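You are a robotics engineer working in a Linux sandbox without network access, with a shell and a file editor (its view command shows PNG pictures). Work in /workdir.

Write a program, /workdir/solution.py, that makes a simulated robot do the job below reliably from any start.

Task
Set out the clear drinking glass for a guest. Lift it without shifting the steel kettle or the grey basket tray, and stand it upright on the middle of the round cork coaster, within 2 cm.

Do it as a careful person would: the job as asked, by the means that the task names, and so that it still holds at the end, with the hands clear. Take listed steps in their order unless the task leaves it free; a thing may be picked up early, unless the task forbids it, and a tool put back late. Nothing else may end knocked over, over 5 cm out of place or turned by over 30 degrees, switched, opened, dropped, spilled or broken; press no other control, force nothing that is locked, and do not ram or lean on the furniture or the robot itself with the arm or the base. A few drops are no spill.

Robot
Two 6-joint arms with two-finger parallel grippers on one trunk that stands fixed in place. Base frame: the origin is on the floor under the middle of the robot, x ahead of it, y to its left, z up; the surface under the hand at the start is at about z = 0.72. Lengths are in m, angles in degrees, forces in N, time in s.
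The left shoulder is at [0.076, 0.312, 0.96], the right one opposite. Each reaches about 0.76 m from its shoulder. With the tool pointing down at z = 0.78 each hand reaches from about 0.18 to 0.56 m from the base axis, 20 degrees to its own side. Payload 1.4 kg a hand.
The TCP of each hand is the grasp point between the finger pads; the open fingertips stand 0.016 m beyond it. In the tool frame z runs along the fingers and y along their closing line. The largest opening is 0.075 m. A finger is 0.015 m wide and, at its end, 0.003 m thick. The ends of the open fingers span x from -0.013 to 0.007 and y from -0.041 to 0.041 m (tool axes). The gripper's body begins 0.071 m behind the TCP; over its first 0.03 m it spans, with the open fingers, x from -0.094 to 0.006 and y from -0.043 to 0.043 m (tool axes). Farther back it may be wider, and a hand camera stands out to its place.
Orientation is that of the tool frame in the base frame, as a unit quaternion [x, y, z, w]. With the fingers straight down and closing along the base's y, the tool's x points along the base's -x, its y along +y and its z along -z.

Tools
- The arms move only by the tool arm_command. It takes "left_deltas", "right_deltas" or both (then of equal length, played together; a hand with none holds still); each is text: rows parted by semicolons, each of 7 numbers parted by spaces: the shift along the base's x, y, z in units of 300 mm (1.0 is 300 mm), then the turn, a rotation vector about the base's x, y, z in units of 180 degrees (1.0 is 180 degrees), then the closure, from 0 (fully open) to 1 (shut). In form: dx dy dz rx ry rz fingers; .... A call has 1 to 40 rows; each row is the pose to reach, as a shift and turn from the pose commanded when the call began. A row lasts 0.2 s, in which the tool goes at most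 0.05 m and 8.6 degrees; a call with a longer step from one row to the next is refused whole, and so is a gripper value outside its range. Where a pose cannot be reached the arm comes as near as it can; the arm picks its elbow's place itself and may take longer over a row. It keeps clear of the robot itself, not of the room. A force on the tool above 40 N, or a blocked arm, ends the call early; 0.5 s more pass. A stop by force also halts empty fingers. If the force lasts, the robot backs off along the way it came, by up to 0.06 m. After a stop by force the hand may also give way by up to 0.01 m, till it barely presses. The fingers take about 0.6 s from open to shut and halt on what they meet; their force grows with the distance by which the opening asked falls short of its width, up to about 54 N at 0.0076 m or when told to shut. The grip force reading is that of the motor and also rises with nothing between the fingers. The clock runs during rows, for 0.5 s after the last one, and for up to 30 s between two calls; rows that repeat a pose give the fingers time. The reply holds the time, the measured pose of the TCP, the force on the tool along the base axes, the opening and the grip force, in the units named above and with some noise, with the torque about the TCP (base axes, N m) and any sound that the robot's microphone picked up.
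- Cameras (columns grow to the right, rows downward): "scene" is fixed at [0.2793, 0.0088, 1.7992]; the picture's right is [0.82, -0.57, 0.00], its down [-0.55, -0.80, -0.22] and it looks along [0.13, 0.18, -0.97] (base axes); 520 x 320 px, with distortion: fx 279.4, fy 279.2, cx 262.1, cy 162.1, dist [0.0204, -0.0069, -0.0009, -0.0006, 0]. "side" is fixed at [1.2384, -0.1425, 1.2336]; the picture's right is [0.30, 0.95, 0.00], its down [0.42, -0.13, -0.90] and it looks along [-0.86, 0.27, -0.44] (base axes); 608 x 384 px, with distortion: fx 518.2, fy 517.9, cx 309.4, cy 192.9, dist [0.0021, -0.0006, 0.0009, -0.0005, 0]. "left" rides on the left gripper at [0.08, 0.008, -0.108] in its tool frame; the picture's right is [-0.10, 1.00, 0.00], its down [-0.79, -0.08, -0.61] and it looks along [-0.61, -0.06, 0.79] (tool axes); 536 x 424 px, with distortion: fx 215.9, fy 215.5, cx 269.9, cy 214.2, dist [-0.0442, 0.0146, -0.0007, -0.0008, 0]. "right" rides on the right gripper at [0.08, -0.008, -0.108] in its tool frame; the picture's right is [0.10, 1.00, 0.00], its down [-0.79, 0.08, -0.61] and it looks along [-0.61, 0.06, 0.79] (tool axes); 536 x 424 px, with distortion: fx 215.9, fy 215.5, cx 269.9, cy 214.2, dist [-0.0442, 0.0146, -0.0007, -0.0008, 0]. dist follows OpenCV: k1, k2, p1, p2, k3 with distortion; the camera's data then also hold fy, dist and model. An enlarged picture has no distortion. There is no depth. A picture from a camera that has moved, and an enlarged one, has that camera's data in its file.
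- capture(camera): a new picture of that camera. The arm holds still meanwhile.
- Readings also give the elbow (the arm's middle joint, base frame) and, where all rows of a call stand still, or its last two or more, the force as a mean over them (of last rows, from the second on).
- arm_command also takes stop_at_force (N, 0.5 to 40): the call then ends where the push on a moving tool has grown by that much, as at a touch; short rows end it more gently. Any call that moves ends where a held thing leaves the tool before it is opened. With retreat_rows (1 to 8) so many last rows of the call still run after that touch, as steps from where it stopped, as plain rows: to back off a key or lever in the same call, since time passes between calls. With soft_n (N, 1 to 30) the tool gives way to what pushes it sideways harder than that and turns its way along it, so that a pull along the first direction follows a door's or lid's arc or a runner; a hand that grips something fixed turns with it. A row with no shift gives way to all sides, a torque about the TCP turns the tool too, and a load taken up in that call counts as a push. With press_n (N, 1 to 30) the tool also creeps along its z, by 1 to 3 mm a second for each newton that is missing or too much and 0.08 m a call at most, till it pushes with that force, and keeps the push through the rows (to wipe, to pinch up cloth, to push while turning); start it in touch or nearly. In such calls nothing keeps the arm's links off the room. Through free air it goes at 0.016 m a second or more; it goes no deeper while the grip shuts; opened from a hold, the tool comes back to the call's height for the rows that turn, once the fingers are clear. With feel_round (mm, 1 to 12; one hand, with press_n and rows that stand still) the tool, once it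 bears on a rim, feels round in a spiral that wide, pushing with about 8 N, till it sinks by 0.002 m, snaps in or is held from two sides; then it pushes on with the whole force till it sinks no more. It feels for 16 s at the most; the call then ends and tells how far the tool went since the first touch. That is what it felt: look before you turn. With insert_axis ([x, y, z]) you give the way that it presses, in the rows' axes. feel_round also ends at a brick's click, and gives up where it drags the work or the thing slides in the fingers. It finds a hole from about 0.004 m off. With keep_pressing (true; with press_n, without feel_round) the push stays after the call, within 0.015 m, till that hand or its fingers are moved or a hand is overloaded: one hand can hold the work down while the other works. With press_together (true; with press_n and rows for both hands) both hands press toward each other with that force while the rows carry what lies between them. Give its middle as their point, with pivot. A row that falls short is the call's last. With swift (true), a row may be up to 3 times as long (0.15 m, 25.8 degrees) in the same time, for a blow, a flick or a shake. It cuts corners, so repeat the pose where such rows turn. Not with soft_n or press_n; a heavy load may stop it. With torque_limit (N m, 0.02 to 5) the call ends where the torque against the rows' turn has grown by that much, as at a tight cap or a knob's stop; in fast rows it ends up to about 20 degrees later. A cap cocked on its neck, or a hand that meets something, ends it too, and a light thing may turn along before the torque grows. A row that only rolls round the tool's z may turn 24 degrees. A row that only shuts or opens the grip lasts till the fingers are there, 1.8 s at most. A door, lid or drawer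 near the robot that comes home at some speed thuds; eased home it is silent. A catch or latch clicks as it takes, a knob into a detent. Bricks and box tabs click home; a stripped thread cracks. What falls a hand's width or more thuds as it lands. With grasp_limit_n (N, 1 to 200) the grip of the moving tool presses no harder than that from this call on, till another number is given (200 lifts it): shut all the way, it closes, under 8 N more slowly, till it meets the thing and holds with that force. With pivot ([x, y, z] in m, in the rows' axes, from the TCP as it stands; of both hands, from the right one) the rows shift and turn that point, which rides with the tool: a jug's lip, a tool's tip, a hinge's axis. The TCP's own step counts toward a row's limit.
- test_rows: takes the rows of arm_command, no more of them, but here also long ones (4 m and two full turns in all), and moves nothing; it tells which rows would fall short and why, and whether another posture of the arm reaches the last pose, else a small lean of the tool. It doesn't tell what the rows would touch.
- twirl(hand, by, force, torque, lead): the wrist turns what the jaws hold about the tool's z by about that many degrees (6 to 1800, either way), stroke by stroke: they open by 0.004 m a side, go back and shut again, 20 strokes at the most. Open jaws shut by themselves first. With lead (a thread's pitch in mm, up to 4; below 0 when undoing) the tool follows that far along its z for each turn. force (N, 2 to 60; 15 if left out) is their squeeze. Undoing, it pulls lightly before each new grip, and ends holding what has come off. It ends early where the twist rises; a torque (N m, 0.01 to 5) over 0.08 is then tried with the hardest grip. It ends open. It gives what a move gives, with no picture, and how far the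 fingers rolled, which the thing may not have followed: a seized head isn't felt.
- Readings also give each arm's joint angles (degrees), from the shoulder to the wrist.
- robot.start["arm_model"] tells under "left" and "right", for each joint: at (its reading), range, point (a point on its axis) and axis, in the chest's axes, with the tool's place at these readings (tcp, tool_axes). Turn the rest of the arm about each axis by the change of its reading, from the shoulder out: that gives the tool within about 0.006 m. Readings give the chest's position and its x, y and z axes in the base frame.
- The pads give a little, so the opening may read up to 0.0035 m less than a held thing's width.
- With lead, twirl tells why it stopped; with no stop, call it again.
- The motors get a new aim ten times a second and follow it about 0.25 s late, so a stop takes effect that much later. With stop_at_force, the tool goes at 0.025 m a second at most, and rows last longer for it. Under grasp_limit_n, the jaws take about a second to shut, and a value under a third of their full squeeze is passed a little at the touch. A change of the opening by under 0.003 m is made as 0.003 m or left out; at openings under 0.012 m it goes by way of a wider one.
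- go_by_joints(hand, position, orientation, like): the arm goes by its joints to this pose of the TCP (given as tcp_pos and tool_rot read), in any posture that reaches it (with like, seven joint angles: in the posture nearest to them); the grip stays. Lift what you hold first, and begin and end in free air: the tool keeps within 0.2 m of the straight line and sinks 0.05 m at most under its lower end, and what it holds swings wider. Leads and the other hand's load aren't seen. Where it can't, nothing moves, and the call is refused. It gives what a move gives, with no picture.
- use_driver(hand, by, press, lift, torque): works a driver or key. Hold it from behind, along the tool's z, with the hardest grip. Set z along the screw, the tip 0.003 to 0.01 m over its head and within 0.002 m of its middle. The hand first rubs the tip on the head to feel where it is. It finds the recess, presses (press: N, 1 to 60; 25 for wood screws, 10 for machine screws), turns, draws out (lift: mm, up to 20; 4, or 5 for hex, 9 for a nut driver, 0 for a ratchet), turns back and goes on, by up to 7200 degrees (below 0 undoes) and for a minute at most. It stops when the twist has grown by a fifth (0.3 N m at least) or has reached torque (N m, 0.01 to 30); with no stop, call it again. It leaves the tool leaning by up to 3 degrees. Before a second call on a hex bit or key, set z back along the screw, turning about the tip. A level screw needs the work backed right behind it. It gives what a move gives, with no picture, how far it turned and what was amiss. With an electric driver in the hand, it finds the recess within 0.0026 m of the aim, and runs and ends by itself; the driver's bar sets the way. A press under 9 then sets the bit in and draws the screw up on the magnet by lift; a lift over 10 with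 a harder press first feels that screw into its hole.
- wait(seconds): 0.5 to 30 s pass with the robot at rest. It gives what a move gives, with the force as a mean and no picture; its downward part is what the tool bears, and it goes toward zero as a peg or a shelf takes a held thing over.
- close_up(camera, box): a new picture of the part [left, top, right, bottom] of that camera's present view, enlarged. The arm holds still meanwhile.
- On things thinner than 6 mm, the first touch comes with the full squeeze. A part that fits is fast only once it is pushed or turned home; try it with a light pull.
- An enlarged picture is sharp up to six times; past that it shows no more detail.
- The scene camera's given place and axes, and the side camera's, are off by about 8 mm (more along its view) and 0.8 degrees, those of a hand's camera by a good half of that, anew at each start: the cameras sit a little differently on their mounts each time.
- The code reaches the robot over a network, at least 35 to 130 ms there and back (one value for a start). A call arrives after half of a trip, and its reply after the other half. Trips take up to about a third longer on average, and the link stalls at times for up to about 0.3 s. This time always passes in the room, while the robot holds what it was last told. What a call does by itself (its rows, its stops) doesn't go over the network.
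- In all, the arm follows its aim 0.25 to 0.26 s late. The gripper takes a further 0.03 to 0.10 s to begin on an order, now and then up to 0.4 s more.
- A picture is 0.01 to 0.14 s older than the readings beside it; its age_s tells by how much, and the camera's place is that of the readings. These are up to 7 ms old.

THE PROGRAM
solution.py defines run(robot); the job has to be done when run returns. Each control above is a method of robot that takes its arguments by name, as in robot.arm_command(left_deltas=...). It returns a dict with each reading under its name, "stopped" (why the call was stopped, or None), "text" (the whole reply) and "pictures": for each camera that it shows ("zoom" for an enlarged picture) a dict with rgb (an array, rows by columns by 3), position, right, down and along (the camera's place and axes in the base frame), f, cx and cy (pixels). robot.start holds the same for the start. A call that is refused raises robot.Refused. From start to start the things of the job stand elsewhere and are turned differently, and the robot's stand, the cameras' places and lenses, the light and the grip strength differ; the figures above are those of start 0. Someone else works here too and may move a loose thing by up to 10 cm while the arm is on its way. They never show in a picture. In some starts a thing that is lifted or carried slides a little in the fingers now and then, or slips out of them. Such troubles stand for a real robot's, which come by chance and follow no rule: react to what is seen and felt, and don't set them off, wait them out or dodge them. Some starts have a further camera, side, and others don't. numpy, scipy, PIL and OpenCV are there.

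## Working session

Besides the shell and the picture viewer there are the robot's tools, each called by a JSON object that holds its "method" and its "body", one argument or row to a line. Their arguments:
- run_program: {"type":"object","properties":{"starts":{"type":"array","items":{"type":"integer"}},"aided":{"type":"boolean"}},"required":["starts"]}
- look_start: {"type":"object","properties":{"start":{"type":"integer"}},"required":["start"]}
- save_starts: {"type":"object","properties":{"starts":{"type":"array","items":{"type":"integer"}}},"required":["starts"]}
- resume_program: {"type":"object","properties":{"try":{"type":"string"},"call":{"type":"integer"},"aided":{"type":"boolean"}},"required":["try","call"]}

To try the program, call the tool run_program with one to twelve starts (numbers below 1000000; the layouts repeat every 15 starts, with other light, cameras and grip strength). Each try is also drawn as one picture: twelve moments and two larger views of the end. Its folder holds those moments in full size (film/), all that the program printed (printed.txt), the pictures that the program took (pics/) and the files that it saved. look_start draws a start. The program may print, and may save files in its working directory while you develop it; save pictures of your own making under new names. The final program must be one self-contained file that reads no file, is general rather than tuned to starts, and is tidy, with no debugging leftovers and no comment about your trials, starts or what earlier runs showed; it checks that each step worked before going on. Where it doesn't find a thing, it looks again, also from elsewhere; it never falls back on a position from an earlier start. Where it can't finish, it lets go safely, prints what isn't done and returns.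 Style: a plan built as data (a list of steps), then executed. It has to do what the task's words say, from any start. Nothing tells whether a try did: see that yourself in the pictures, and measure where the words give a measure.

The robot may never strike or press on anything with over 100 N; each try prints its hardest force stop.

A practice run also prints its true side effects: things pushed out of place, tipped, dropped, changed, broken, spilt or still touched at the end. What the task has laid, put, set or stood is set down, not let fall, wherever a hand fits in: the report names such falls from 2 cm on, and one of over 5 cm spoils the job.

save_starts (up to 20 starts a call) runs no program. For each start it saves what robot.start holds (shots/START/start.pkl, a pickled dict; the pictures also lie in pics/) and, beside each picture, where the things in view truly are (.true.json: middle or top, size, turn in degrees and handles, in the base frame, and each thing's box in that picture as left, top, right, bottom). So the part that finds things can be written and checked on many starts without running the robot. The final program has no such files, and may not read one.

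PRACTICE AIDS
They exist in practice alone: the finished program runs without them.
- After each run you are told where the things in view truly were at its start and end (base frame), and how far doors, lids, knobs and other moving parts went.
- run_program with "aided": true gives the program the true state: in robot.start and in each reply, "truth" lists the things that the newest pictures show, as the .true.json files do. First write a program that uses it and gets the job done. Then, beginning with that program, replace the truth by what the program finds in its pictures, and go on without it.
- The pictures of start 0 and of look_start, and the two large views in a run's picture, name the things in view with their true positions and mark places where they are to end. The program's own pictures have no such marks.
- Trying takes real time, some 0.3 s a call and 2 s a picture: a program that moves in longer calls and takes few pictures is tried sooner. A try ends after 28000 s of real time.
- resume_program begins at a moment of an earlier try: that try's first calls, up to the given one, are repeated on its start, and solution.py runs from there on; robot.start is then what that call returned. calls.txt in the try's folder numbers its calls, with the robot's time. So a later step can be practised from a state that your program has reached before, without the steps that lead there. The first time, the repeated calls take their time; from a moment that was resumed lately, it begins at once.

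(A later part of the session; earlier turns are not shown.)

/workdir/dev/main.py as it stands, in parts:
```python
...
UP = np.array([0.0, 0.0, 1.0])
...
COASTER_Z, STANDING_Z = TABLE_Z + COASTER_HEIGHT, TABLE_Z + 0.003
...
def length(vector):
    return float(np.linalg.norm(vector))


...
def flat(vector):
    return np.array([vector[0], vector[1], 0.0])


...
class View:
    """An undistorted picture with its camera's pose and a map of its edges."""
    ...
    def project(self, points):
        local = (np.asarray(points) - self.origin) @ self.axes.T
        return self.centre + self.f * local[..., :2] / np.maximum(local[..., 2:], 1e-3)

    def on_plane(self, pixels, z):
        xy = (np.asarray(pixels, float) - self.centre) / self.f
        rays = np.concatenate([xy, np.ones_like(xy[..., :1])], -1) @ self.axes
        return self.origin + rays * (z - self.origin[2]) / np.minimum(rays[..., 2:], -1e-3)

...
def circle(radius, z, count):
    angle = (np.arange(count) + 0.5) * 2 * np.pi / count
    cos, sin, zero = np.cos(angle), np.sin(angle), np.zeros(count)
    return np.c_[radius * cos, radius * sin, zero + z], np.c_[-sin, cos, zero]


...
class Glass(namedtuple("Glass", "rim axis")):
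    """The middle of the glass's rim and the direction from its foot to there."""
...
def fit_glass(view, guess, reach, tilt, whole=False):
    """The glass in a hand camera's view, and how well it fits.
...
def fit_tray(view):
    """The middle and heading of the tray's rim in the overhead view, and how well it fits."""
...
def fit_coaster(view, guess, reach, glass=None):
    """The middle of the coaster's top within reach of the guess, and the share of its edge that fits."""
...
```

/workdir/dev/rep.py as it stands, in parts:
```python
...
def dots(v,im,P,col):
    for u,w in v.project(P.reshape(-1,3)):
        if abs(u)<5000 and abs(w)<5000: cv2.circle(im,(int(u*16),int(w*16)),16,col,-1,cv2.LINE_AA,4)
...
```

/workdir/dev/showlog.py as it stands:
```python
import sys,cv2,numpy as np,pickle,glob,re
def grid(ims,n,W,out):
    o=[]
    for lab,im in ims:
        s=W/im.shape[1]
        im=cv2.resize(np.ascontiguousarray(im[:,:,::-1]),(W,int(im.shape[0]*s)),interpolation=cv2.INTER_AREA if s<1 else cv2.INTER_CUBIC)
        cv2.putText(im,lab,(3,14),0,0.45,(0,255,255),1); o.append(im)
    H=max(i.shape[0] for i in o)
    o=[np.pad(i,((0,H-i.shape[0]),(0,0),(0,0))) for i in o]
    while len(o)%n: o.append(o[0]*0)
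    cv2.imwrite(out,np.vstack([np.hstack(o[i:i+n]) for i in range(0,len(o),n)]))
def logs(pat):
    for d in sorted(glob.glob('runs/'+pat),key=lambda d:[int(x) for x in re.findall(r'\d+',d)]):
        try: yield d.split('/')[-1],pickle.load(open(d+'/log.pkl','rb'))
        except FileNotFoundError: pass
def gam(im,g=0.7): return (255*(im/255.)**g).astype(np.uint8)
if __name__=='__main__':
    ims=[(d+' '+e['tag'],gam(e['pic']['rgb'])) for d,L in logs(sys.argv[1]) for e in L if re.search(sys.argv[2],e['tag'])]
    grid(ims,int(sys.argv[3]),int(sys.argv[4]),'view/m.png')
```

```bash
cd /workdir; python3 dev/rep.py '015_start121' '.' | cut -c1-220 | head -120; cat runs/015_start121/printed.txt; ls runs/015_start121
```

```text
1 survey r d[-61.4, -326.8, 29.2] r[-8.3, -18.7, -44.5] -> [237.8, -476.7, 1018.9] F[0.6, 0.9, -2.3] w0.075 g0.1 
2 survey l d[32.8, 16.4, 26.0] r[-5.0, -19.1, -29.5] -> [345.9, 133.7, 1017.5] F[2.3, -1.8, 1.0] w0.075 g0.1 
   fit_tray 0.55 [720.1, 5.6, 789.0]
   fit_coaster 0.29 [526.6, 146.0, 725.8]
   fit_rim 0.10 [684.3, -114.0, 831.0]
   fit_rim 0.09 [589.8, 79.7, 831.0]
6 survey l d[44.6, 165.9, 2.7] r[-0.2, -0.8, 29.8] -> [390.2, 300.2, 1021.1] F[1.8, -0.9, -0.5] w0.075 g0.0 
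   fit_rim 0.10 [750.8, -92.7, 831.0]
   fit_rim 0.17 [654.1, 60.0, 831.0]
10 survey l d[-153.6, 176.5, -1.0] r[-0.3, 0.4, 45.5] -> [238.0, 479.4, 1022.6] F[3.2, 1.7, 2.9] w0.075 g0.0 
11 survey r d[108.1, 341.6, 1.1] r[0.1, -0.4, 75.0] -> [344.8, -136.7, 1021.2] F[-2.5, -2.4, -2.6] w0.075 g0.0 
   fit_rim 0.24 [621.0, 93.2, 831.0]
   fit_rim 0.21 [621.7, 93.2, 831.0]
15 survey r d[44.6, -163.5, -1.2] r[-0.3, 0.6, -29.7] -> [389.7, -296.1, 1019.6] F[-2.8, 0.5, -1.2] w0.075 g0.1 
   fit_rim 0.35 [618.1, 85.0, 831.0]
18  r d[-152.6, -180.6, 0.3] r[0.2, -0.2, -45.5] -> [240.8, -479.8, 1019.4] F[4.8, -1.9, 2.7] w0.075 g0.2 
19 approach/stand_off l d[286.8, -358.4, -91.6] r[4.1, -20.2, -65.4] -> [521.5, 122.4, 931.5] F[-4.2, 2.0, -1.3] w0.075 g0.0 
20 approach l d[0.0, 0.0, 0.0] r[0.0, 0.0, 0.0] -> [522.3, 121.9, 931.9] F[-3.2, 1.4, 0.5] w0.0 g35.9 
   fit_camera 0.57 [2.2, -0.1, 1.1]
22 approach l d[0.0, 0.0, 0.0] r[0.0, 0.0, 0.0] -> [523.4, 120.8, 932.7] F[-4.1, 1.8, -0.8] w0.0745 g0.1 
   fit_camera 0.54 [3.3, 0.0, -0.4]
   fit_glass 0.61 rim[629.5, 74.0, 845.0] rel[115.6, -6.6, -87.6] lean[-3.3, -0.1] slack[0.0, 0.0, 0.0]
25 approach/stand_off l d[63.6, -30.6, -54.1] r[0.5, -0.1, -1.0] -> [589.3, 90.2, 883.0] F[-6.3, 2.9, 0.0] w0.0745 g0.1 
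   fit_camera 0.56 [3.4, 0.1, -0.6]
   fit_glass 0.57 rim[625.9, 77.8, 839.0] rel[38.7, 1.7, -43.8] lean[-0.3, -0.1] slack[0.1, 3.3, -0.1]
28 straddle l d[2.9, 0.6, -19.0] r[0.0, 0.0, 0.0] -> [592.9, 89.4, 867.4] F[-0.1, -0.2, 1.3] w0.0745 g0.1 
   fit_glass 0.53 rim[626.3, 78.1, 838.9] rel[35.1, 1.7, -28.3] lean[-0.1, -0.0] slack[0.2, 3.6, -0.2]
30 straddle l d[-0.3, 1.9, -38.4] r[0.0, 0.0, 0.0] -> [591.5, 90.1, 828.8] F[0.1, 0.7, 1.9] w0.0745 g0.0 
   fit_glass 0.52 rim[627.4, 77.6, 839.0] rel[37.8, 1.5, 10.3] lean[-0.2, -0.0] slack[0.2, 3.7, -0.2]
32 straddle l d[19.0, -5.9, -10.8] r[0.0, 0.0, 0.0] -> [609.2, 83.9, 813.3] F[-5.7, 1.9, -0.7] w0.0745 g0.1 
   fit_glass 0.49 rim[628.4, 78.9, 839.4] rel[19.8, 2.1, 26.3] lean[0.3, -0.0] slack[0.2, 3.8, -0.2]
34 straddle l d[19.1, -5.2, -3.6] r[0.0, 0.0, 0.0] -> [629.1, 78.1, 810.7] F[-7.2, 2.5, 1.1] w0.0745 g0.1 
   fit_glass 0.46 rim[629.4, 80.7, 840.1] rel[-0.6, 2.6, 29.4] lean[-0.1, -0.0] slack[0.2, 3.6, -0.2]
36 grip l d[0.0, 0.0, 0.0] r[0.0, 0.0, 0.0] -> [630.1, 78.0, 811.1] F[2.5, -0.8, 1.1] w0.0671 g52.9 
   fit_glass 0.43 rim[628.1, 78.6, 840.3] rel[-1.9, -0.4, 29.6] lean[0.3, -0.8] slack[0.2, 3.6, -0.2]
   fit_glass 0.46 rim[633.2, 75.7, 837.6] rel[3.9, -1.2, 26.8] lean[4.4, -1.2] slack[0.2, 3.6, -0.2]
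38 lift l d[6.1, -2.4, 50.0] r[-1.0, -2.6, -0.0] -> [622.8, 80.4, 827.4] F[-0.1, -1.2, -3.9] w0.0671 g53.1 
   fit_glass 0.50 rim[622.4, 80.0, 856.8] rel[-0.5, -0.6, 29.5] lean[1.8, -0.5] slack[0.2, 3.6, -0.2]
   fit_glass 0.49 rim[623.2, 79.5, 856.8] rel[0.5, -0.7, 29.5] lean[1.6, -0.5] slack[0.2, 3.6, -0.2]
40 rise_in_place/rise/bring l d[7.7, 0.1, 23.3] r[-1.2, -1.5, 0.8] -> [632.0, 78.6, 851.8] F[0.4, -0.8, -4.6] w0.0671 g53.2 
   fit_glass 0.52 rim[630.6, 78.6, 881.1] rel[-1.4, -0.4, 29.5] lean[-0.5, -0.2] slack[0.2, 3.6, -0.2]
   fit_glass 0.51 rim[630.6, 78.7, 881.1] rel[-1.4, -0.4, 29.6] lean[-0.5, -0.2] slack[0.2, 3.6, -0.2]
42 rise_in_place/rise/bring l d[-1.5, 2.0, 69.0] r[-0.1, 0.5, 0.6] -> [634.6, 80.3, 938.0] F[-7.3, 3.9, -3.6] w0.0671 g53.0 
   fit_glass 0.53 rim[632.9, 81.2, 967.5] rel[-2.0, -0.1, 29.5] lean[-1.6, 0.0] slack[0.2, 3.6, -0.2]
   fit_glass 0.52 rim[638.3, 78.4, 967.7] rel[4.1, -0.7, 29.8] lean[2.9, -0.4] slack[0.2, 3.6, -0.2]
44 carry/travel/bring l d[-96.0, 60.8, -17.4] r[0.5, 1.5, 2.4] -> [536.7, 141.1, 911.3] F[5.0, -1.2, -2.2] w0.0671 g53.1 
   fit_glass 0.61 rim[536.2, 140.9, 940.7] rel[-0.5, -0.3, 29.6] lean[1.5, -0.0] slack[0.2, 3.6, -0.2]
   fit_glass 0.60 rim[536.2, 141.0, 940.7] rel[-0.6, -0.2, 29.6] lean[1.5, 0.0] slack[0.2, 3.6, -0.2]
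   fit_coaster 0.16 [649.1, 171.4, 731.4]
47 line_up/travel/rise/bring l d[-1.9, 0.7, 9.3] r[-0.5, -1.4, -0.2] -> [535.5, 142.5, 922.3] F[4.6, -2.2, -1.8] w0.0671 g52.2 
   fit_glass 0.57 rim[534.6, 142.9, 951.6] rel[-1.0, 0.0, 29.5] lean[-0.1, 0.3] slack[0.2, 3.6, -0.2]
   fit_glass 0.56 rim[534.5, 142.9, 951.7] rel[-1.1, 0.0, 29.5] lean[-0.1, 0.3] slack[0.2, 3.6, -0.2]
49 line_up/travel/bring l d[114.5, 28.8, -1.6] r[0.3, 0.0, 6.0] -> [650.0, 168.6, 929.5] F[-7.6, 1.7, -3.7] w0.0671 g53.1 
   fit_glass 0.51 rim[647.2, 169.1, 959.3] rel[-2.9, -0.5, 29.8] lean[-1.8, -0.4] slack[0.2, 3.6, -0.2]
   fit_glass 0.51 rim[653.3, 167.5, 959.3] rel[3.4, -0.7, 29.8] lean[2.6, -0.4] slack[0.2, 3.6, -0.2]
   fit_coaster 0.14 [684.0, 284.8, 731.3]
52 line_up/travel/bring l d[35.8, 116.1, -9.3] r[-0.2, 1.9, 11.1] -> [688.0, 284.0, 920.8] F[-12.8, 0.2, -3.7] w0.0671 g53.0 
   fit_glass 0.54 rim[686.9, 284.1, 949.9] rel[-1.0, 0.1, 29.5] lean[0.0, 0.2] slack[0.2, 3.6, -0.2]
   fit_glass 0.53 rim[687.0, 284.1, 949.8] rel[-0.9, 0.1, 29.5] lean[0.1, 0.3] slack[0.2, 3.6, -0.2]
   fit_coaster 0.12 [777.2, 245.1, 728.5]
55 line_up/travel/bring l d[89.3, -39.0, -73.2] r[0.2, 0.4, -3.0] -> [670.6, 284.0, 866.2] F[11.8, -0.8, -1.4] w0.0671 g52.6 stopped in row 2 (left hand): the force on the tool passed its limit at 40 N (the readings are 
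56 carry/travel/bring l d[-65.6, -76.3, -15.7] r[-0.6, -7.7, -8.4] -> [606.9, 211.5, 858.0] F[9.5, -1.1, -2.5] w0.0671 g53.4 
   fit_glass 0.57 rim[605.8, 211.6, 887.6] rel[-1.4, -0.2, 29.6] lean[-0.7, 0.3] slack[0.2, 3.6, -0.2]
   fit_glass 0.56 rim[605.8, 211.7, 887.7] rel[-1.5, -0.2, 29.7] lean[-0.8, 0.3] slack[0.2, 3.6, -0.2]
58 line_up/bring l d[-6.1, -2.9, -30.4] r[0.4, 0.7, -0.4] -> [601.9, 207.0, 839.5] F[1.2, 0.6, -0.6] w0.0666 g50.4 
   fit_glass 0.56 rim[599.1, 207.0, 869.2] rel[-3.1, -0.4, 29.8] lean[-1.7, 0.2] slack[0.2, 3.6, -0.2]
   fit_glass 0.56 rim[607.2, 203.9, 866.5] rel[5.5, -2.0, 27.1] lean[2.7, -0.6] slack[0.2, 3.6, -0.2]
60 line_up/bring l d[0.2, 1.8, -19.3] r[0.5, 1.6, 0.4] -> [598.3, 208.4, 819.3] F[-4.8, 1.5, -1.3] w0.0666 g50.6 
   fit_glass 0.57 rim[596.4, 208.5, 848.7] rel[-2.2, -0.2, 29.8] lean[0.2, 0.2] slack[0.2, 3.6, -0.2]
   fit_glass 0.55 rim[604.3, 205.5, 845.6] rel[6.1, -1.8, 26.7] lean[4.4, -0.8] slack[0.2, 3.6, -0.2]
62 set_down l d[0.0, 0.0, -6.0] r[0.0, 0.0, 0.0] -> [600.2, 207.9, 816.4] F[-3.4, 1.3, -0.8] w0.0666 g50.2 
63 set_down l d[0.0, 0.0, -6.0] r[0.0, 0.0, 0.0] -> [602.4, 207.4, 813.4] F[-0.3, 1.1, 0.5] w0.0666 g50.3 
64 set_down l d[0.0, 0.0, -6.0] r[0.0, 0.0, 0.0] -> [602.6, 207.8, 807.9] F[0.2, -0.3, -0.7] w0.0666 g50.3 
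65 set_down l d[0.0, 0.0, -6.0] r[0.0, 0.0, 0.0] -> [602.7, 207.5, 801.6] F[-0.3, -0.1, -0.3] w0.0666 g50.2 
66 set_down l d[0.0, 0.0, -6.0] r[0.0, 0.0, 0.0] -> [602.8, 207.2, 795.0] F[-0.3, -0.2, 0.3] w0.0666 g50.5 
67 set_down l d[0.0, 0.0, -6.0] r[0.0, 0.0, 0.0] -> [602.8, 207.6, 790.2] F[-1.3, 0.5, 0.2] w0.0666 g51.1 
68 set_down l d[0.0, 0.0, -6.0] r[0.0, 0.0, 0.0] -> [602.8, 207.6, 783.6] F[0.0, 0.2, 0.5] w0.0666 g50.3 
69 set_down l d[0.0, 0.0, -6.0] r[0.0, 0.0, 0.0] -> [603.2, 207.7, 777.8] F[0.2, 0.3, 0.0] w0.0666 g50.3 
70 set_down l d[0.0, 0.0, -6.0] r[0.0, 0.0, 0.0] -> [602.4, 207.7, 770.4] F[1.3, -0.4, -0.3] w0.0666 g50.2 
   fit_glass 0.60 rim[599.8, 207.6, 799.9] rel[-2.9, -0.4, 29.8] lean[-0.4, 0.3] slack[0.2, 3.6, -0.2]
   fit_glass 0.59 rim[599.7, 207.8, 799.9] rel[-3.0, -0.3, 29.8] lean[-0.4, 0.4] slack[0.2, 3.6, -0.2]
72 let_go l d[0.0, 0.0, 0.0] r[0.0, 0.0, 0.0] -> [603.5, 207.6, 771.0] F[-3.0, 0.3, 0.2] w0.075 g0.1 
   fit_glass 0.37 rim[606.5, 206.3, 798.2] rel[3.1, -0.9, 27.5] lean[3.4, -1.6] slack[0.2, 3.6, -0.2]
74 let_go l d[-0.0, -0.1, 0.0] r[0.0, 0.0, 0.0] -> [603.7, 207.6, 771.1] F[-3.6, 0.4, 1.8] w0.075 g0.0 
75 let_go l d[-34.5, 5.9, 70.0] r[0.0, 0.0, 0.0] -> [577.0, 212.2, 839.8] F[5.9, -2.5, -0.9] w0.075 g0.0 
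76 let_go l d[-34.5, 5.9, 70.0] r[0.0, 0.0, 0.0] -> [542.7, 218.1, 911.7] F[3.9, -0.4, -0.7] w0.075 g0.0 
77 survey l d[-196.8, -83.2, 108.3] r[9.5, 20.2, -20.4] -> [343.8, 135.4, 1016.3] F[0.7, 0.1, -1.9] w0.075 g0.0 
   fit_tray 0.54 [709.7, -28.2, 789.0]
   fit_coaster 0.29 [512.4, 141.6, 722.8]
   fit_rim 0.13 [716.3, 254.6, 831.0]
   fit_rim 0.07 [674.1, -113.9, 831.0]
   fit_rim 0.08 [602.2, 203.2, 831.0]
82 survey l d[46.4, 163.9, 3.6] r[-0.1, -0.5, 29.9] -> [388.9, 297.2, 1025.5] F[-2.3, 0.0, -2.5] w0.075 g0.0 
   fit_rim 0.11 [507.7, 95.1, 831.0]
   fit_rim 0.11 [701.6, -96.1, 831.0]
   fit_rim 0.15 [506.8, 94.9, 831.0]
87 survey l d[-152.1, 179.5, -5.7] r[-0.4, 0.3, 46.0] -> [241.4, 479.5, 1020.3] F[3.1, 1.0, 2.3] w0.075 g0.2 
88 survey r d[105.1, 344.7, 0.6] r[-0.2, 0.1, 75.0] -> [340.6, -137.3, 1018.6] F[-2.5, -1.7, -1.4] w0.075 g0.0 
   fit_rim 0.14 [665.2, 181.7, 831.0]
   fit_rim 0.10 [586.0, -66.2, 831.0]
   fit_rim 0.09 [435.3, 307.1, 831.0]
93 survey r d[49.0, -163.1, 1.3] r[0.2, -0.2, -29.7] -> [391.2, -298.4, 1021.0] F[-2.4, 0.4, -1.9] w0.075 g0.1 
   fit_rim 0.12 [534.4, 156.4, 831.0]
   fit_rim 0.11 [589.0, -90.0, 831.0]
   fit_rim 0.11 [527.4, 145.3, 831.0]
98 survey r d[-154.5, -178.2, -1.1] r[-0.0, 0.2, -45.2] -> [240.5, -478.1, 1019.4] F[3.7, -1.6, 1.8] w0.075 g0.0 
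99 survey l d[104.5, -344.6, -0.3] r[-0.3, 0.2, -75.0] -> [341.5, 135.5, 1021.8] F[-2.5, 2.0, -3.0] w0.075 g0.0 
   fit_tray 0.55 [707.2, 6.1, 789.0]
   fit_coaster 0.29 [514.6, 140.9, 721.2]
   fit_rim 0.12 [721.2, 253.4, 831.0]
   fit_rim 0.09 [677.6, -33.3, 831.0]
   fit_rim 0.10 [601.1, 203.2, 831.0]
104 survey l d[48.8, 164.2, -1.7] r[0.5, -0.1, 28.9] -> [390.8, 296.0, 1019.8] F[-2.2, -0.5, 0.1] w0.075 g0.1 
   fit_rim 0.14 [506.7, 97.0, 831.0]
   fit_rim 0.10 [693.7, -100.6, 831.0]
   fit_rim 0.14 [506.8, 97.1, 831.0]
109 survey l d[-154.0, 180.7, 0.1] r[0.0, -0.2, 45.7] -> [240.2, 479.8, 1019.1] F[3.4, -0.1, 2.9] w0.075 g0.0 
110 survey r d[105.4, 343.0, 0.6] r[0.2, -0.0, 74.9] -> [343.5, -135.2, 1019.1] F[-2.5, -1.8, -2.3] w0.075 g0.1 
   fit_rim 0.13 [665.3, 182.9, 831.0]
   fit_rim 0.11 [586.3, -64.2, 831.0]
Could not line the glass up: the left arm cannot reach the pose.
Could not survey the table: no camera finds the glass standing upright.
Could not survey the table: no camera finds the glass standing upright.
Not done: the glass is not seen standing on the coaster.
calls.txt
film
film.png
log.pkl
pics
printed.txt
solution.py
```

View /workdir/runs/015_start121/film.png

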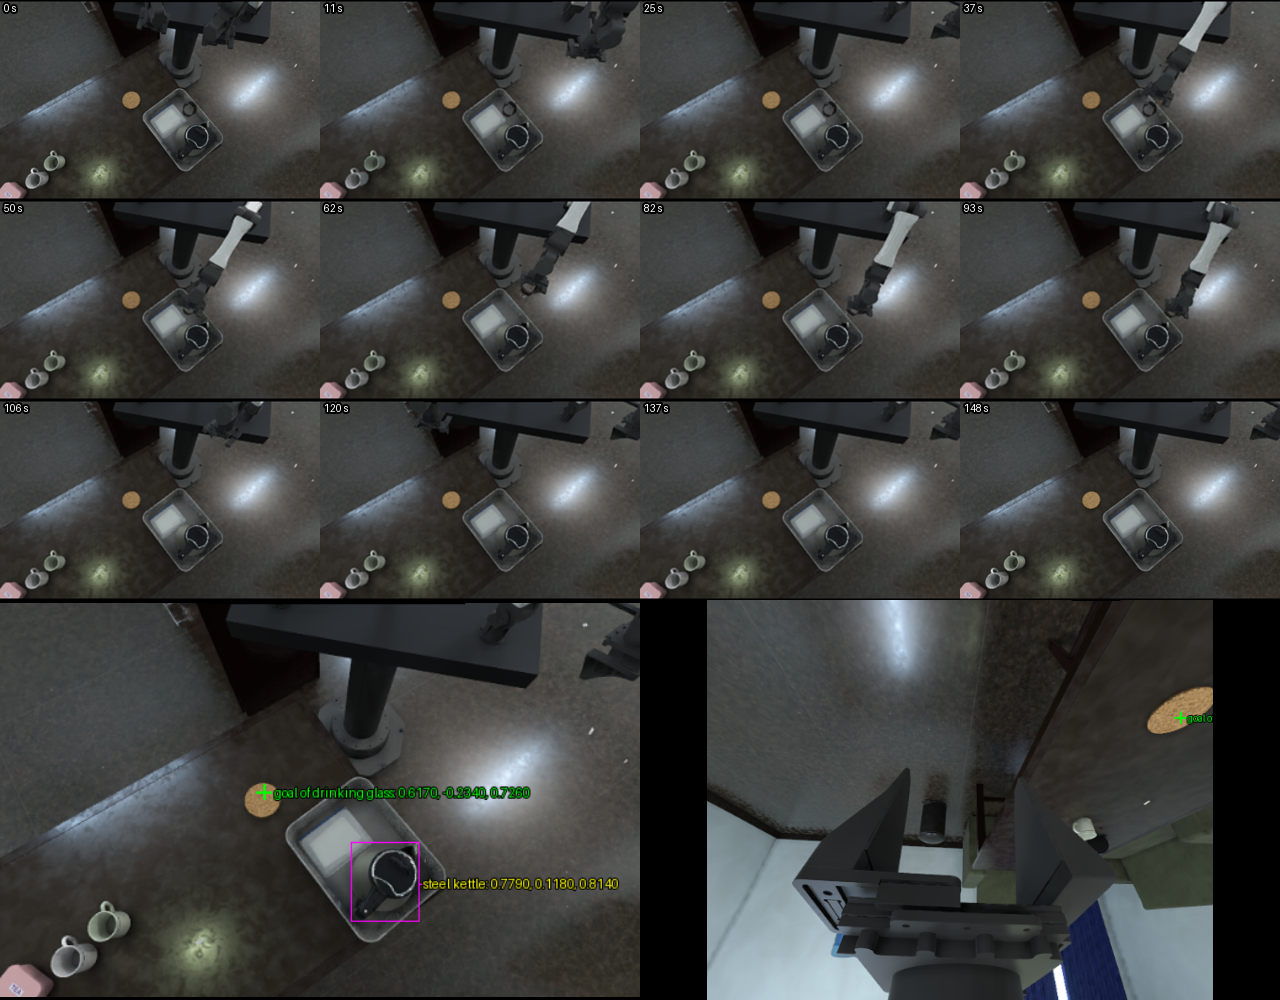

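```bash
cd /workdir; cat dev/showlog.py | head -40; cat > dev/t14.py <<'E'
import sys; sys.path.insert(0,'dev')
from main import *
from showlog import logs
import collections
D=collections.defaultdict(list)
for g in sys.argv[1:]:
  for d,L in logs(g):
    for e in L:
        if e['kind'] in('fit_coaster','fit_tray'):
            v=e['args'][0]; cam='scene' if v['position'][2]>1.5 else 'side' if v['position'][0]>1.1 else 'hand'
            D[e['kind'],e['where'],cam].append((round(float(e['out'][-1]),2),d.split('/')[-1]))
for k,v in D.items():
    s=np.array([x[0] for x in v]); print(k,len(v),np.percentile(s,[0,5,25,50,100]).round(2),sorted(v)[:6])
E
python3 dev/t14.py '01[234]_*'; echo; python3 dev/t14.py '015_*'; ls shots | head -50; ls shots/0 shots/0/pics
```

```text
import sys,cv2,numpy as np,pickle,glob,re
def grid(ims,n,W,out):
    o=[]
    for lab,im in ims:
        s=W/im.shape[1]
        im=cv2.resize(np.ascontiguousarray(im[:,:,::-1]),(W,int(im.shape[0]*s)),interpolation=cv2.INTER_AREA if s<1 else cv2.INTER_CUBIC)
        cv2.putText(im,lab,(3,14),0,0.45,(0,255,255),1); o.append(im)
    H=max(i.shape[0] for i in o)
    o=[np.pad(i,((0,H-i.shape[0]),(0,0),(0,0))) for i in o]
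    while len(o)%n: o.append(o[0]*0)
    cv2.imwrite(out,np.vstack([np.hstack(o[i:i+n]) for i in range(0,len(o),n)]))
def logs(pat):
    for d in sorted(glob.glob('runs/'+pat),key=lambda d:[int(x) for x in re.findall(r'\d+',d)]):
        try: yield d.split('/')[-1],pickle.load(open(d+'/log.pkl','rb'))
        except FileNotFoundError: pass
def gam(im,g=0.7): return (255*(im/255.)**g).astype(np.uint8)
if __name__=='__main__':
    ims=[(d+' '+e['tag'],gam(e['pic']['rgb'])) for d,L in logs(sys.argv[1]) for e in L if re.search(sys.argv[2],e['tag'])]
    grid(ims,int(sys.argv[3]),int(sys.argv[4]),'view/m.png')
('fit_tray', 'survey', 'scene') 86 [0.61 0.64 0.71 0.74 0.81] [(0.61, '013_start108'), (0.61, '013_start108'), (0.61, '013_start108'), (0.63, '014_start129'), (0.64, '014_start129'), (0.64, '014_start129')]
('fit_coaster', 'survey', 'scene') 115 [0.42 0.53 0.6  0.69 0.92] [(0.42, '013_start109'), (0.47, '013_start104'), (0.48, '012_start13'), (0.5, '013_start101'), (0.51, '014_start129'), (0.52, '012_start1')]
('fit_coaster', 'line_up', 'hand') 89 [0.18 0.21 0.29 0.34 0.54] [(0.18, '012_start6'), (0.18, '014_start113'), (0.19, '013_start104'), (0.21, '013_start105'), (0.21, '014_start113'), (0.22, '013_start100')]

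('fit_tray', 'survey/find_missing', 'hand') 23 [0.28 0.31 0.48 0.59 0.61] [(0.28, '015_start111'), (0.3, '015_start111'), (0.44, '015_start111'), (0.45, '015_start111'), (0.45, '015_start111'), (0.47, '015_start111')]
('fit_coaster', 'survey/find_missing', 'hand') 20 [0.29 0.29 0.66 0.7  0.75] [(0.29, '015_start121'), (0.29, '015_start121'), (0.29, '015_start121'), (0.57, '015_start111'), (0.63, '015_start137'), (0.67, '015_start137')]
('fit_coaster', 'line_up', 'hand') 6 [0.12 0.12 0.15 0.22 0.39] [(0.12, '015_start121'), (0.14, '015_start121'), (0.16, '015_start121'), (0.29, '015_start111'), (0.3, '015_start111'), (0.39, '015_start111')]
('fit_coaster', 'survey/measure_miss', 'hand') 1 [0.64 0.64 0.64 0.64 0.64] [(0.64, '015_start111')]
0
1
10
11
12
13
14
15
16
17
18
19
2
20
21
22
23
24
25
26
27
28
29
3
30
31
32
33
34
35
36
37
38
39
4
5
6
7
8
9
shots/0:
pics
start.pkl

shots/0/pics:
000_left.json
000_left.png
000_left.true.json
000_right.json
000_right.png
000_right.true.json
000_scene.json
000_scene.png
000_scene.true.json
000_side.json
000_side.png
000_side.true.json
```

```bash
cd /workdir; cat > dev/t15.py <<'E'
import sys,json,re; sys.path.insert(0,'dev')
from main import *
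from showlog import logs,grid
from rep import dots
from multiprocessing import Pool
def truth(s):
    t=json.load(open(f'shots/{s%15}/pics/000_scene.true.json'))
    return t
J=[]
for d,L in logs('015_*'):
    s=int(d.split('start')[1])
    for e in L:
        if e['kind']=='grip' or e['where'].startswith('lift'): break
        if e['kind']=='fit_rim' and 'find_rim' in e['where']: J.append((s,e))
def f(j):
    s,e=j; v=View(e['args'][0]); rim,sc=e['out']
    g,s2=fit_glass(v,Glass(rim,UP),0.015,0.1)
    g3,s3=fit_glass(v,Glass(rim,UP),0.015,0.1,True)
    im=(255*(v.rgb/255.)**0.7).astype(np.uint8); dots(v,im,circle(.04,0,16)[0]+rim,(255,0,0))
    return s,rim.round(3),round(sc,2),round(s2,2),round(s3,2),im
if __name__=='__main__':
    print(truth(1))
    seen=set();K=[]
    for s,e in J:
        k=(s,tuple(np.round(e['args'][0]['position'],1)),tuple(np.round(e['args'][1],1)))
        if k not in seen: seen.add(k);K.append((s,e))
    R=Pool(8).map(f,K)
    for r in R: print(r[:5])
    grid([(f"{r[0]} {r[2]:.2f} {r[3]:.2f} {r[4]:.2f}",r[5]) for r in R],6,266,'view/m.png')
E
OMP_NUM_THREADS=1 python3 dev/t15.py; nproc
```

```text
{'time_s': 0.0, 'things': [{'name': 'drinking glass', 'centre': [0.624, 0.086, 0.777], 'size': [0.072, 0.07, 0.108], 'yaw': -35.0, 'tilt': 0, 'foot_top_z': [0.723, 0.831], 'box': [200, 134, 226, 164]}, {'name': 'coaster', 'top': [0.617, -0.234, 0.726], 'size': [0.08, 0.08], 'yaw': 101.0}, {'name': 'steel kettle', 'centre': [0.779, 0.118, 0.814], 'size': [0.215, 0.165, 0.182], 'yaw': -28.0, 'tilt': 0, 'foot_top_z': [0.723, 0.905], 'handles': [[0.862, 0.074, 0.821]], 'box': [190, 68, 253, 137]}, {'name': 'left zip lip', 'centre': [0.604, -0.019, 0.726], 'size': [0.038, 0.005, 0.002], 'yaw': -41.0, 'tilt': 0, 'foot_top_z': [0.725, 0.727], 'box': [240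, 170, 252, 177]}, {'name': 'coaster', 'centre': [0.617, -0.234, 0.723], 'size': [0.1, 0.1, 0.006], 'yaw': 101.0, 'tilt': 0, 'foot_top_z': [0.72, 0.726], 'box': [295, 180, 328, 212]}, {'name': 'middle zip lip', 'centre': [0.649, -0.058, 0.726], 'size': [0.074, 0.005, 0.002], 'yaw': -41.0, 'tilt': 0, 'foot_top_z': [0.725, 0.727], 'box': [252, 160, 273, 171]}, {'name': 'kettle lid', 'centre': [0.762, 0.127, 0.899], 'handles': [[0.743, 0.137, 0.913]], 'moves': 'turns', 'axis': [0.47, 0.88, 0.0], 'pivot': [0.807, 0.103, 0.901], 'now': -0.0, 'shut_open': [0.0, 82.0], 'box': [197, 72, 234, 106]}, {'name': 'clear zip bag', 'centre': [0.69, -0.01, 0.729], 'corners': [[0.794, -0.016, 0.723], [0.67, 0.092, 0.723], [0.589, -0.001, 0.725], [0.713, -0.109, 0.725]], 'top_z': 0.741, 'box': [224, 121, 285, 176]}, {'name': 'paper napkin', 'centre': [0.688, -0.009, 0.724], 'corners': [[0.757, -0.018, 0.724], [0.665, 0.056, 0.724], [0.619, -0.001, 0.724], [0.711, -0.075, 0.724]], 'top_z': 0.724, 'own_corners': [[0.619, -0.001, 0.724], [0.711, -0.075, 0.724], [0.757, -0.018, 0.724], [0.665, 0.056, 0.724]], 'lies_open': 1.0}, {'name': 'paper napkin', 'centre': [0.688, -0.014, 0.725], 'corners': [[0.758, -0.02, 0.725], [0.664, 0.051, 0.725], [0.619, -0.008, 0.724], [0.713, -0.079, 0.725]], 'top_z': 0.725, 'own_corners': [[0.619, -0.008, 0.724], [0.713, -0.079, 0.725], [0.758, -0.02, 0.725], [0.664, 0.051, 0.725]], 'lies_open': 1.0, 'box': [234, 130, 276, 167]}]}
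(111, array([ 0.399, -0.161,  0.831]), np.float64(0.15), np.float64(0.25), np.float64(0.24))
(111, array([ 0.26 , -0.203,  0.831]), np.float64(0.51), np.float64(0.52), np.float64(0.55))
(111, array([ 0.256, -0.203,  0.831]), np.float64(0.57), np.float64(0.53), np.float64(0.55))
(111, array([ 0.257, -0.203,  0.831]), np.float64(0.59), np.float64(0.54), np.float64(0.57))
(111, array([ 0.395, -0.217,  0.831]), np.float64(0.04), np.float64(0.09), np.float64(0.08))
(111, array([ 0.532, -0.338,  0.831]), np.float64(0.33), np.float64(0.51), np.float64(0.52))
(121, array([ 0.684, -0.114,  0.831]), np.float64(0.1), np.float64(0.39), np.float64(0.4))
(121, array([0.59 , 0.08 , 0.831]), np.float64(0.09), np.float64(0.25), np.float64(0.25))
(121, array([ 0.751, -0.093,  0.831]), np.float64(0.1), np.float64(0.19), np.float64(0.21))
(121, array([0.654, 0.06 , 0.831]), np.float64(0.17), np.float64(0.59), np.float64(0.57))
(121, array([0.621, 0.093, 0.831]), np.float64(0.24), np.float64(0.49), np.float64(0.45))
(121, array([0.622, 0.093, 0.831]), np.float64(0.21), np.float64(0.47), np.float64(0.43))
(121, array([0.618, 0.085, 0.831]), np.float64(0.35), np.float64(0.53), np.float64(0.51))
(137, array([0.848, 0.168, 0.831]), np.float64(0.19), np.float64(0.31), np.float64(0.31))
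(137, array([ 0.435, -0.098,  0.831]), np.float64(0.38), np.float64(0.48), np.float64(0.47))
(137, array([ 0.435, -0.099,  0.831]), np.float64(0.52), np.float64(0.54), np.float64(0.51))
(137, array([ 0.435, -0.1  ,  0.831]), np.float64(0.51), np.float64(0.53), np.float64(0.52))
2
```

View /workdir/view/m.png

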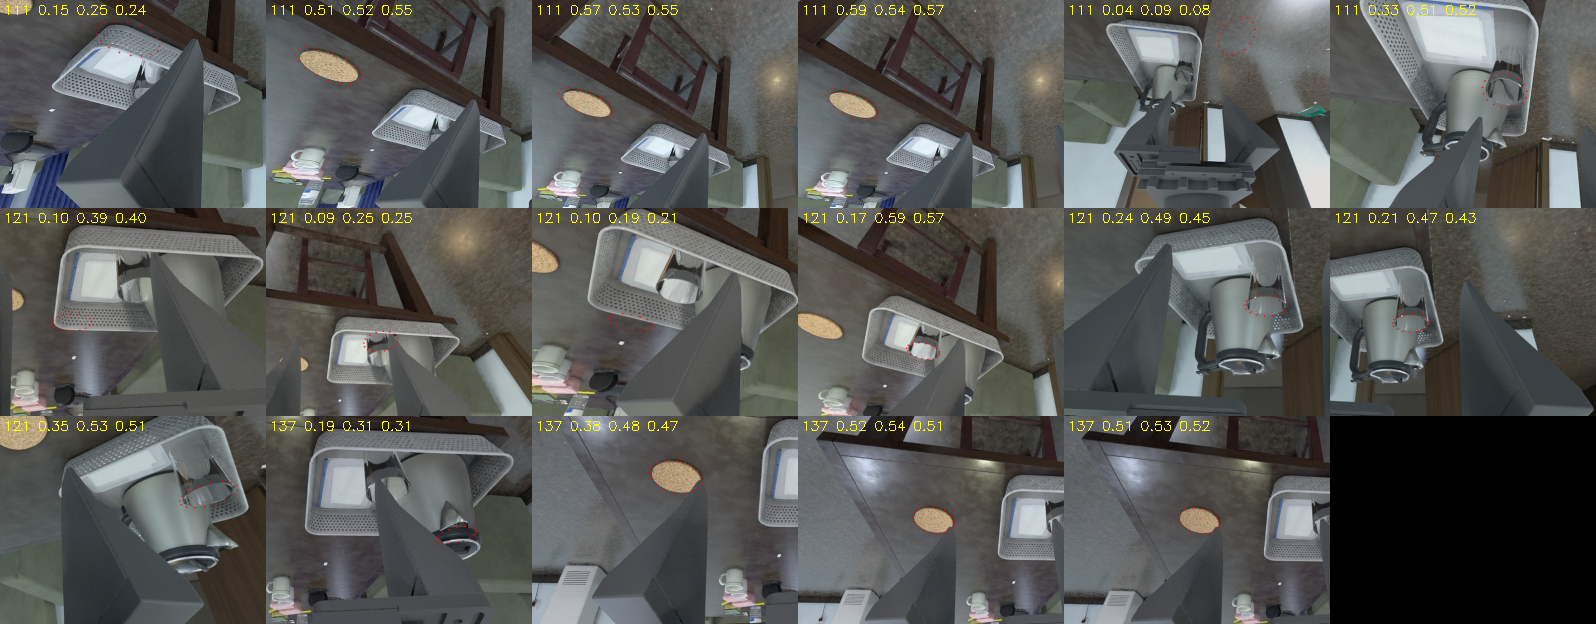

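```bash
cd /workdir; cat > dev/t16.py <<'E'
import sys; sys.path.insert(0,'dev')
from main import *
from showlog import logs
R=[]
for g in sys.argv[1:]:
  for d,L in logs(g):
    for e in L:
        if e['kind']=='fit_coaster' and 'line_up' in e['where']:
            R.append((round(1000*length(flat(e['out'][0]-e['args'][1]))),round(1000*(e['out'][0][2]-e['args'][1][2])),round(float(e['out'][1]),2),d))
for r in sorted(R,reverse=True)[:15]: print(r)
print(sorted(R,key=lambda r:-abs(r[1]))[:5])
E
python3 dev/t16.py '01[234]_*'
cat > dev/t17.py <<'E'
import sys,pickle,json; sys.path.insert(0,'dev')
from main import *
for s in range(40):
    st=pickle.load(open(f'shots/{s}/start.pkl','rb'))
    if 'side' not in st['pictures']: continue
    a,b=View(st['pictures']['scene']),View(st['pictures']['side'])
    ta,tb=fit_tray(a),fit_tray(b)
    ca,cb=[fit_coaster(v,np.array([0.5,0,COASTER_Z]),0.6) for v in (a,b)]
    pa,pb=[v.on_plane(v.project(c[0]),COASTER_Z) for v,c in((a,ca),(b,cb))]
    print(s,'tray %.2f %.2f d%.0f'%(ta[2],tb[2],1000*length(ta[0]-tb[0])),'coaster %.2f %.2f d%.0f'%(ca[1],cb[1],1000*length(pa-pb)),flush=True)
E
python3 dev/t17.py
```

```text
(22, 1, 0.18, '014_start113')
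(19, -10, 0.22, '013_start100')
(16, 1, 0.29, '013_start106')
(16, -10, 0.18, '012_start6')
(15, 4, 0.3, '014_start129')
(14, 4, 0.26, '013_start111')
(14, -4, 0.37, '014_start116')
(11, 3, 0.29, '013_start108')
(10, 6, 0.29, '014_start136')
(10, -8, 0.31, '013_start101')
(9, 4, 0.26, '012_start10')
(8, 6, 0.31, '012_start1')
(8, 4, 0.39, '014_start121')
(7, 9, 0.27, '012_start6')
(7, 2, 0.34, '013_start110')
[(2, 11, 0.22, '013_start102'), (16, -10, 0.18, '012_start6'), (19, -10, 0.22, '013_start100'), (7, 9, 0.27, '012_start6'), (4, 8, 0.25, '013_start100')]
0 tray 0.71 0.60 d5 coaster 0.61 0.92 d3
1 tray 0.75 0.31 d592 coaster 0.84 0.84 d1
2 tray 0.77 0.58 d14 coaster 0.88 0.79 d19
3 tray 0.69 0.52 d404 coaster 0.79 0.30 d41
4 tray 0.79 0.54 d25 coaster 0.77 0.82 d20
5 tray 0.80 0.44 d3 coaster 0.94 0.87 d7
6 tray 0.50 0.61 d11 coaster 0.83 0.84 d14
7 tray 0.80 0.67 d15 coaster 0.77 0.82 d16
8 tray 0.74 0.57 d25 coaster 0.91 0.61 d28
9 tray 0.77 0.53 d28 coaster 0.80 0.78 d33
10 tray 0.77 0.63 d19 coaster 0.71 0.81 d7
11 tray 0.72 0.56 d19 coaster 0.71 0.53 d18
12 tray 0.74 0.52 d20 coaster 0.73 0.89 d12
13 tray 0.78 0.56 d20 coaster 0.65 0.91 d14
14 tray 0.72 0.58 d27 coaster 0.82 0.88 d24
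15 tray 0.80 0.56 d22 coaster 0.80 0.92 d27
16 tray 0.83 0.56 d7 coaster 0.91 0.93 d9
17 tray 0.74 0.53 d3 coaster 0.79 0.81 d13
18 tray 0.82 0.58 d833 coaster 0.79 0.40 d30
19 tray 0.74 0.52 d17 coaster 0.80 0.64 d9
20 tray 0.76 0.62 d12 coaster 0.87 0.90 d13
21 tray 0.55 0.53 d26 coaster 0.61 0.72 d22
22 tray 0.80 0.51 d15 coaster 0.86 0.93 d16
23 tray 0.71 0.56 d6 coaster 0.80 0.71 d15
24 tray 0.72 0.57 d33 coaster 0.72 0.92 d37
25 tray 0.80 0.58 d15 coaster 0.74 0.78 d12
26 tray 0.82 0.62 d9 coaster 0.72 0.89 d12
27 tray 0.78 0.58 d10 coaster 0.84 0.14 d217
28 tray 0.69 0.60 d4 coaster 0.86 0.71 d17
29 tray 0.78 0.56 d14 coaster 0.86 0.83 d10
30 tray 0.73 0.57 d29 coaster 0.82 0.92 d26
31 tray 0.76 0.52 d17 coaster 0.66 0.88 d19
32 tray 0.75 0.54 d5 coaster 0.63 0.76 d13
33 tray 0.79 0.72 d15 coaster 0.82 0.92 d13
34 tray 0.75 0.43 d16 coaster 0.67 0.67 d22
35 tray 0.67 0.58 d17 coaster 0.87 0.89 d18
36 tray 0.81 0.55 d855 coaster 0.86 0.53 d17
37 tray 0.71 0.62 d33 coaster 0.84 0.75 d33
38 tray 0.69 0.38 d526 coaster 0.77 0.42 d11
39 tray 0.71 0.33 d569 coaster 0.76 0.75 d4
```

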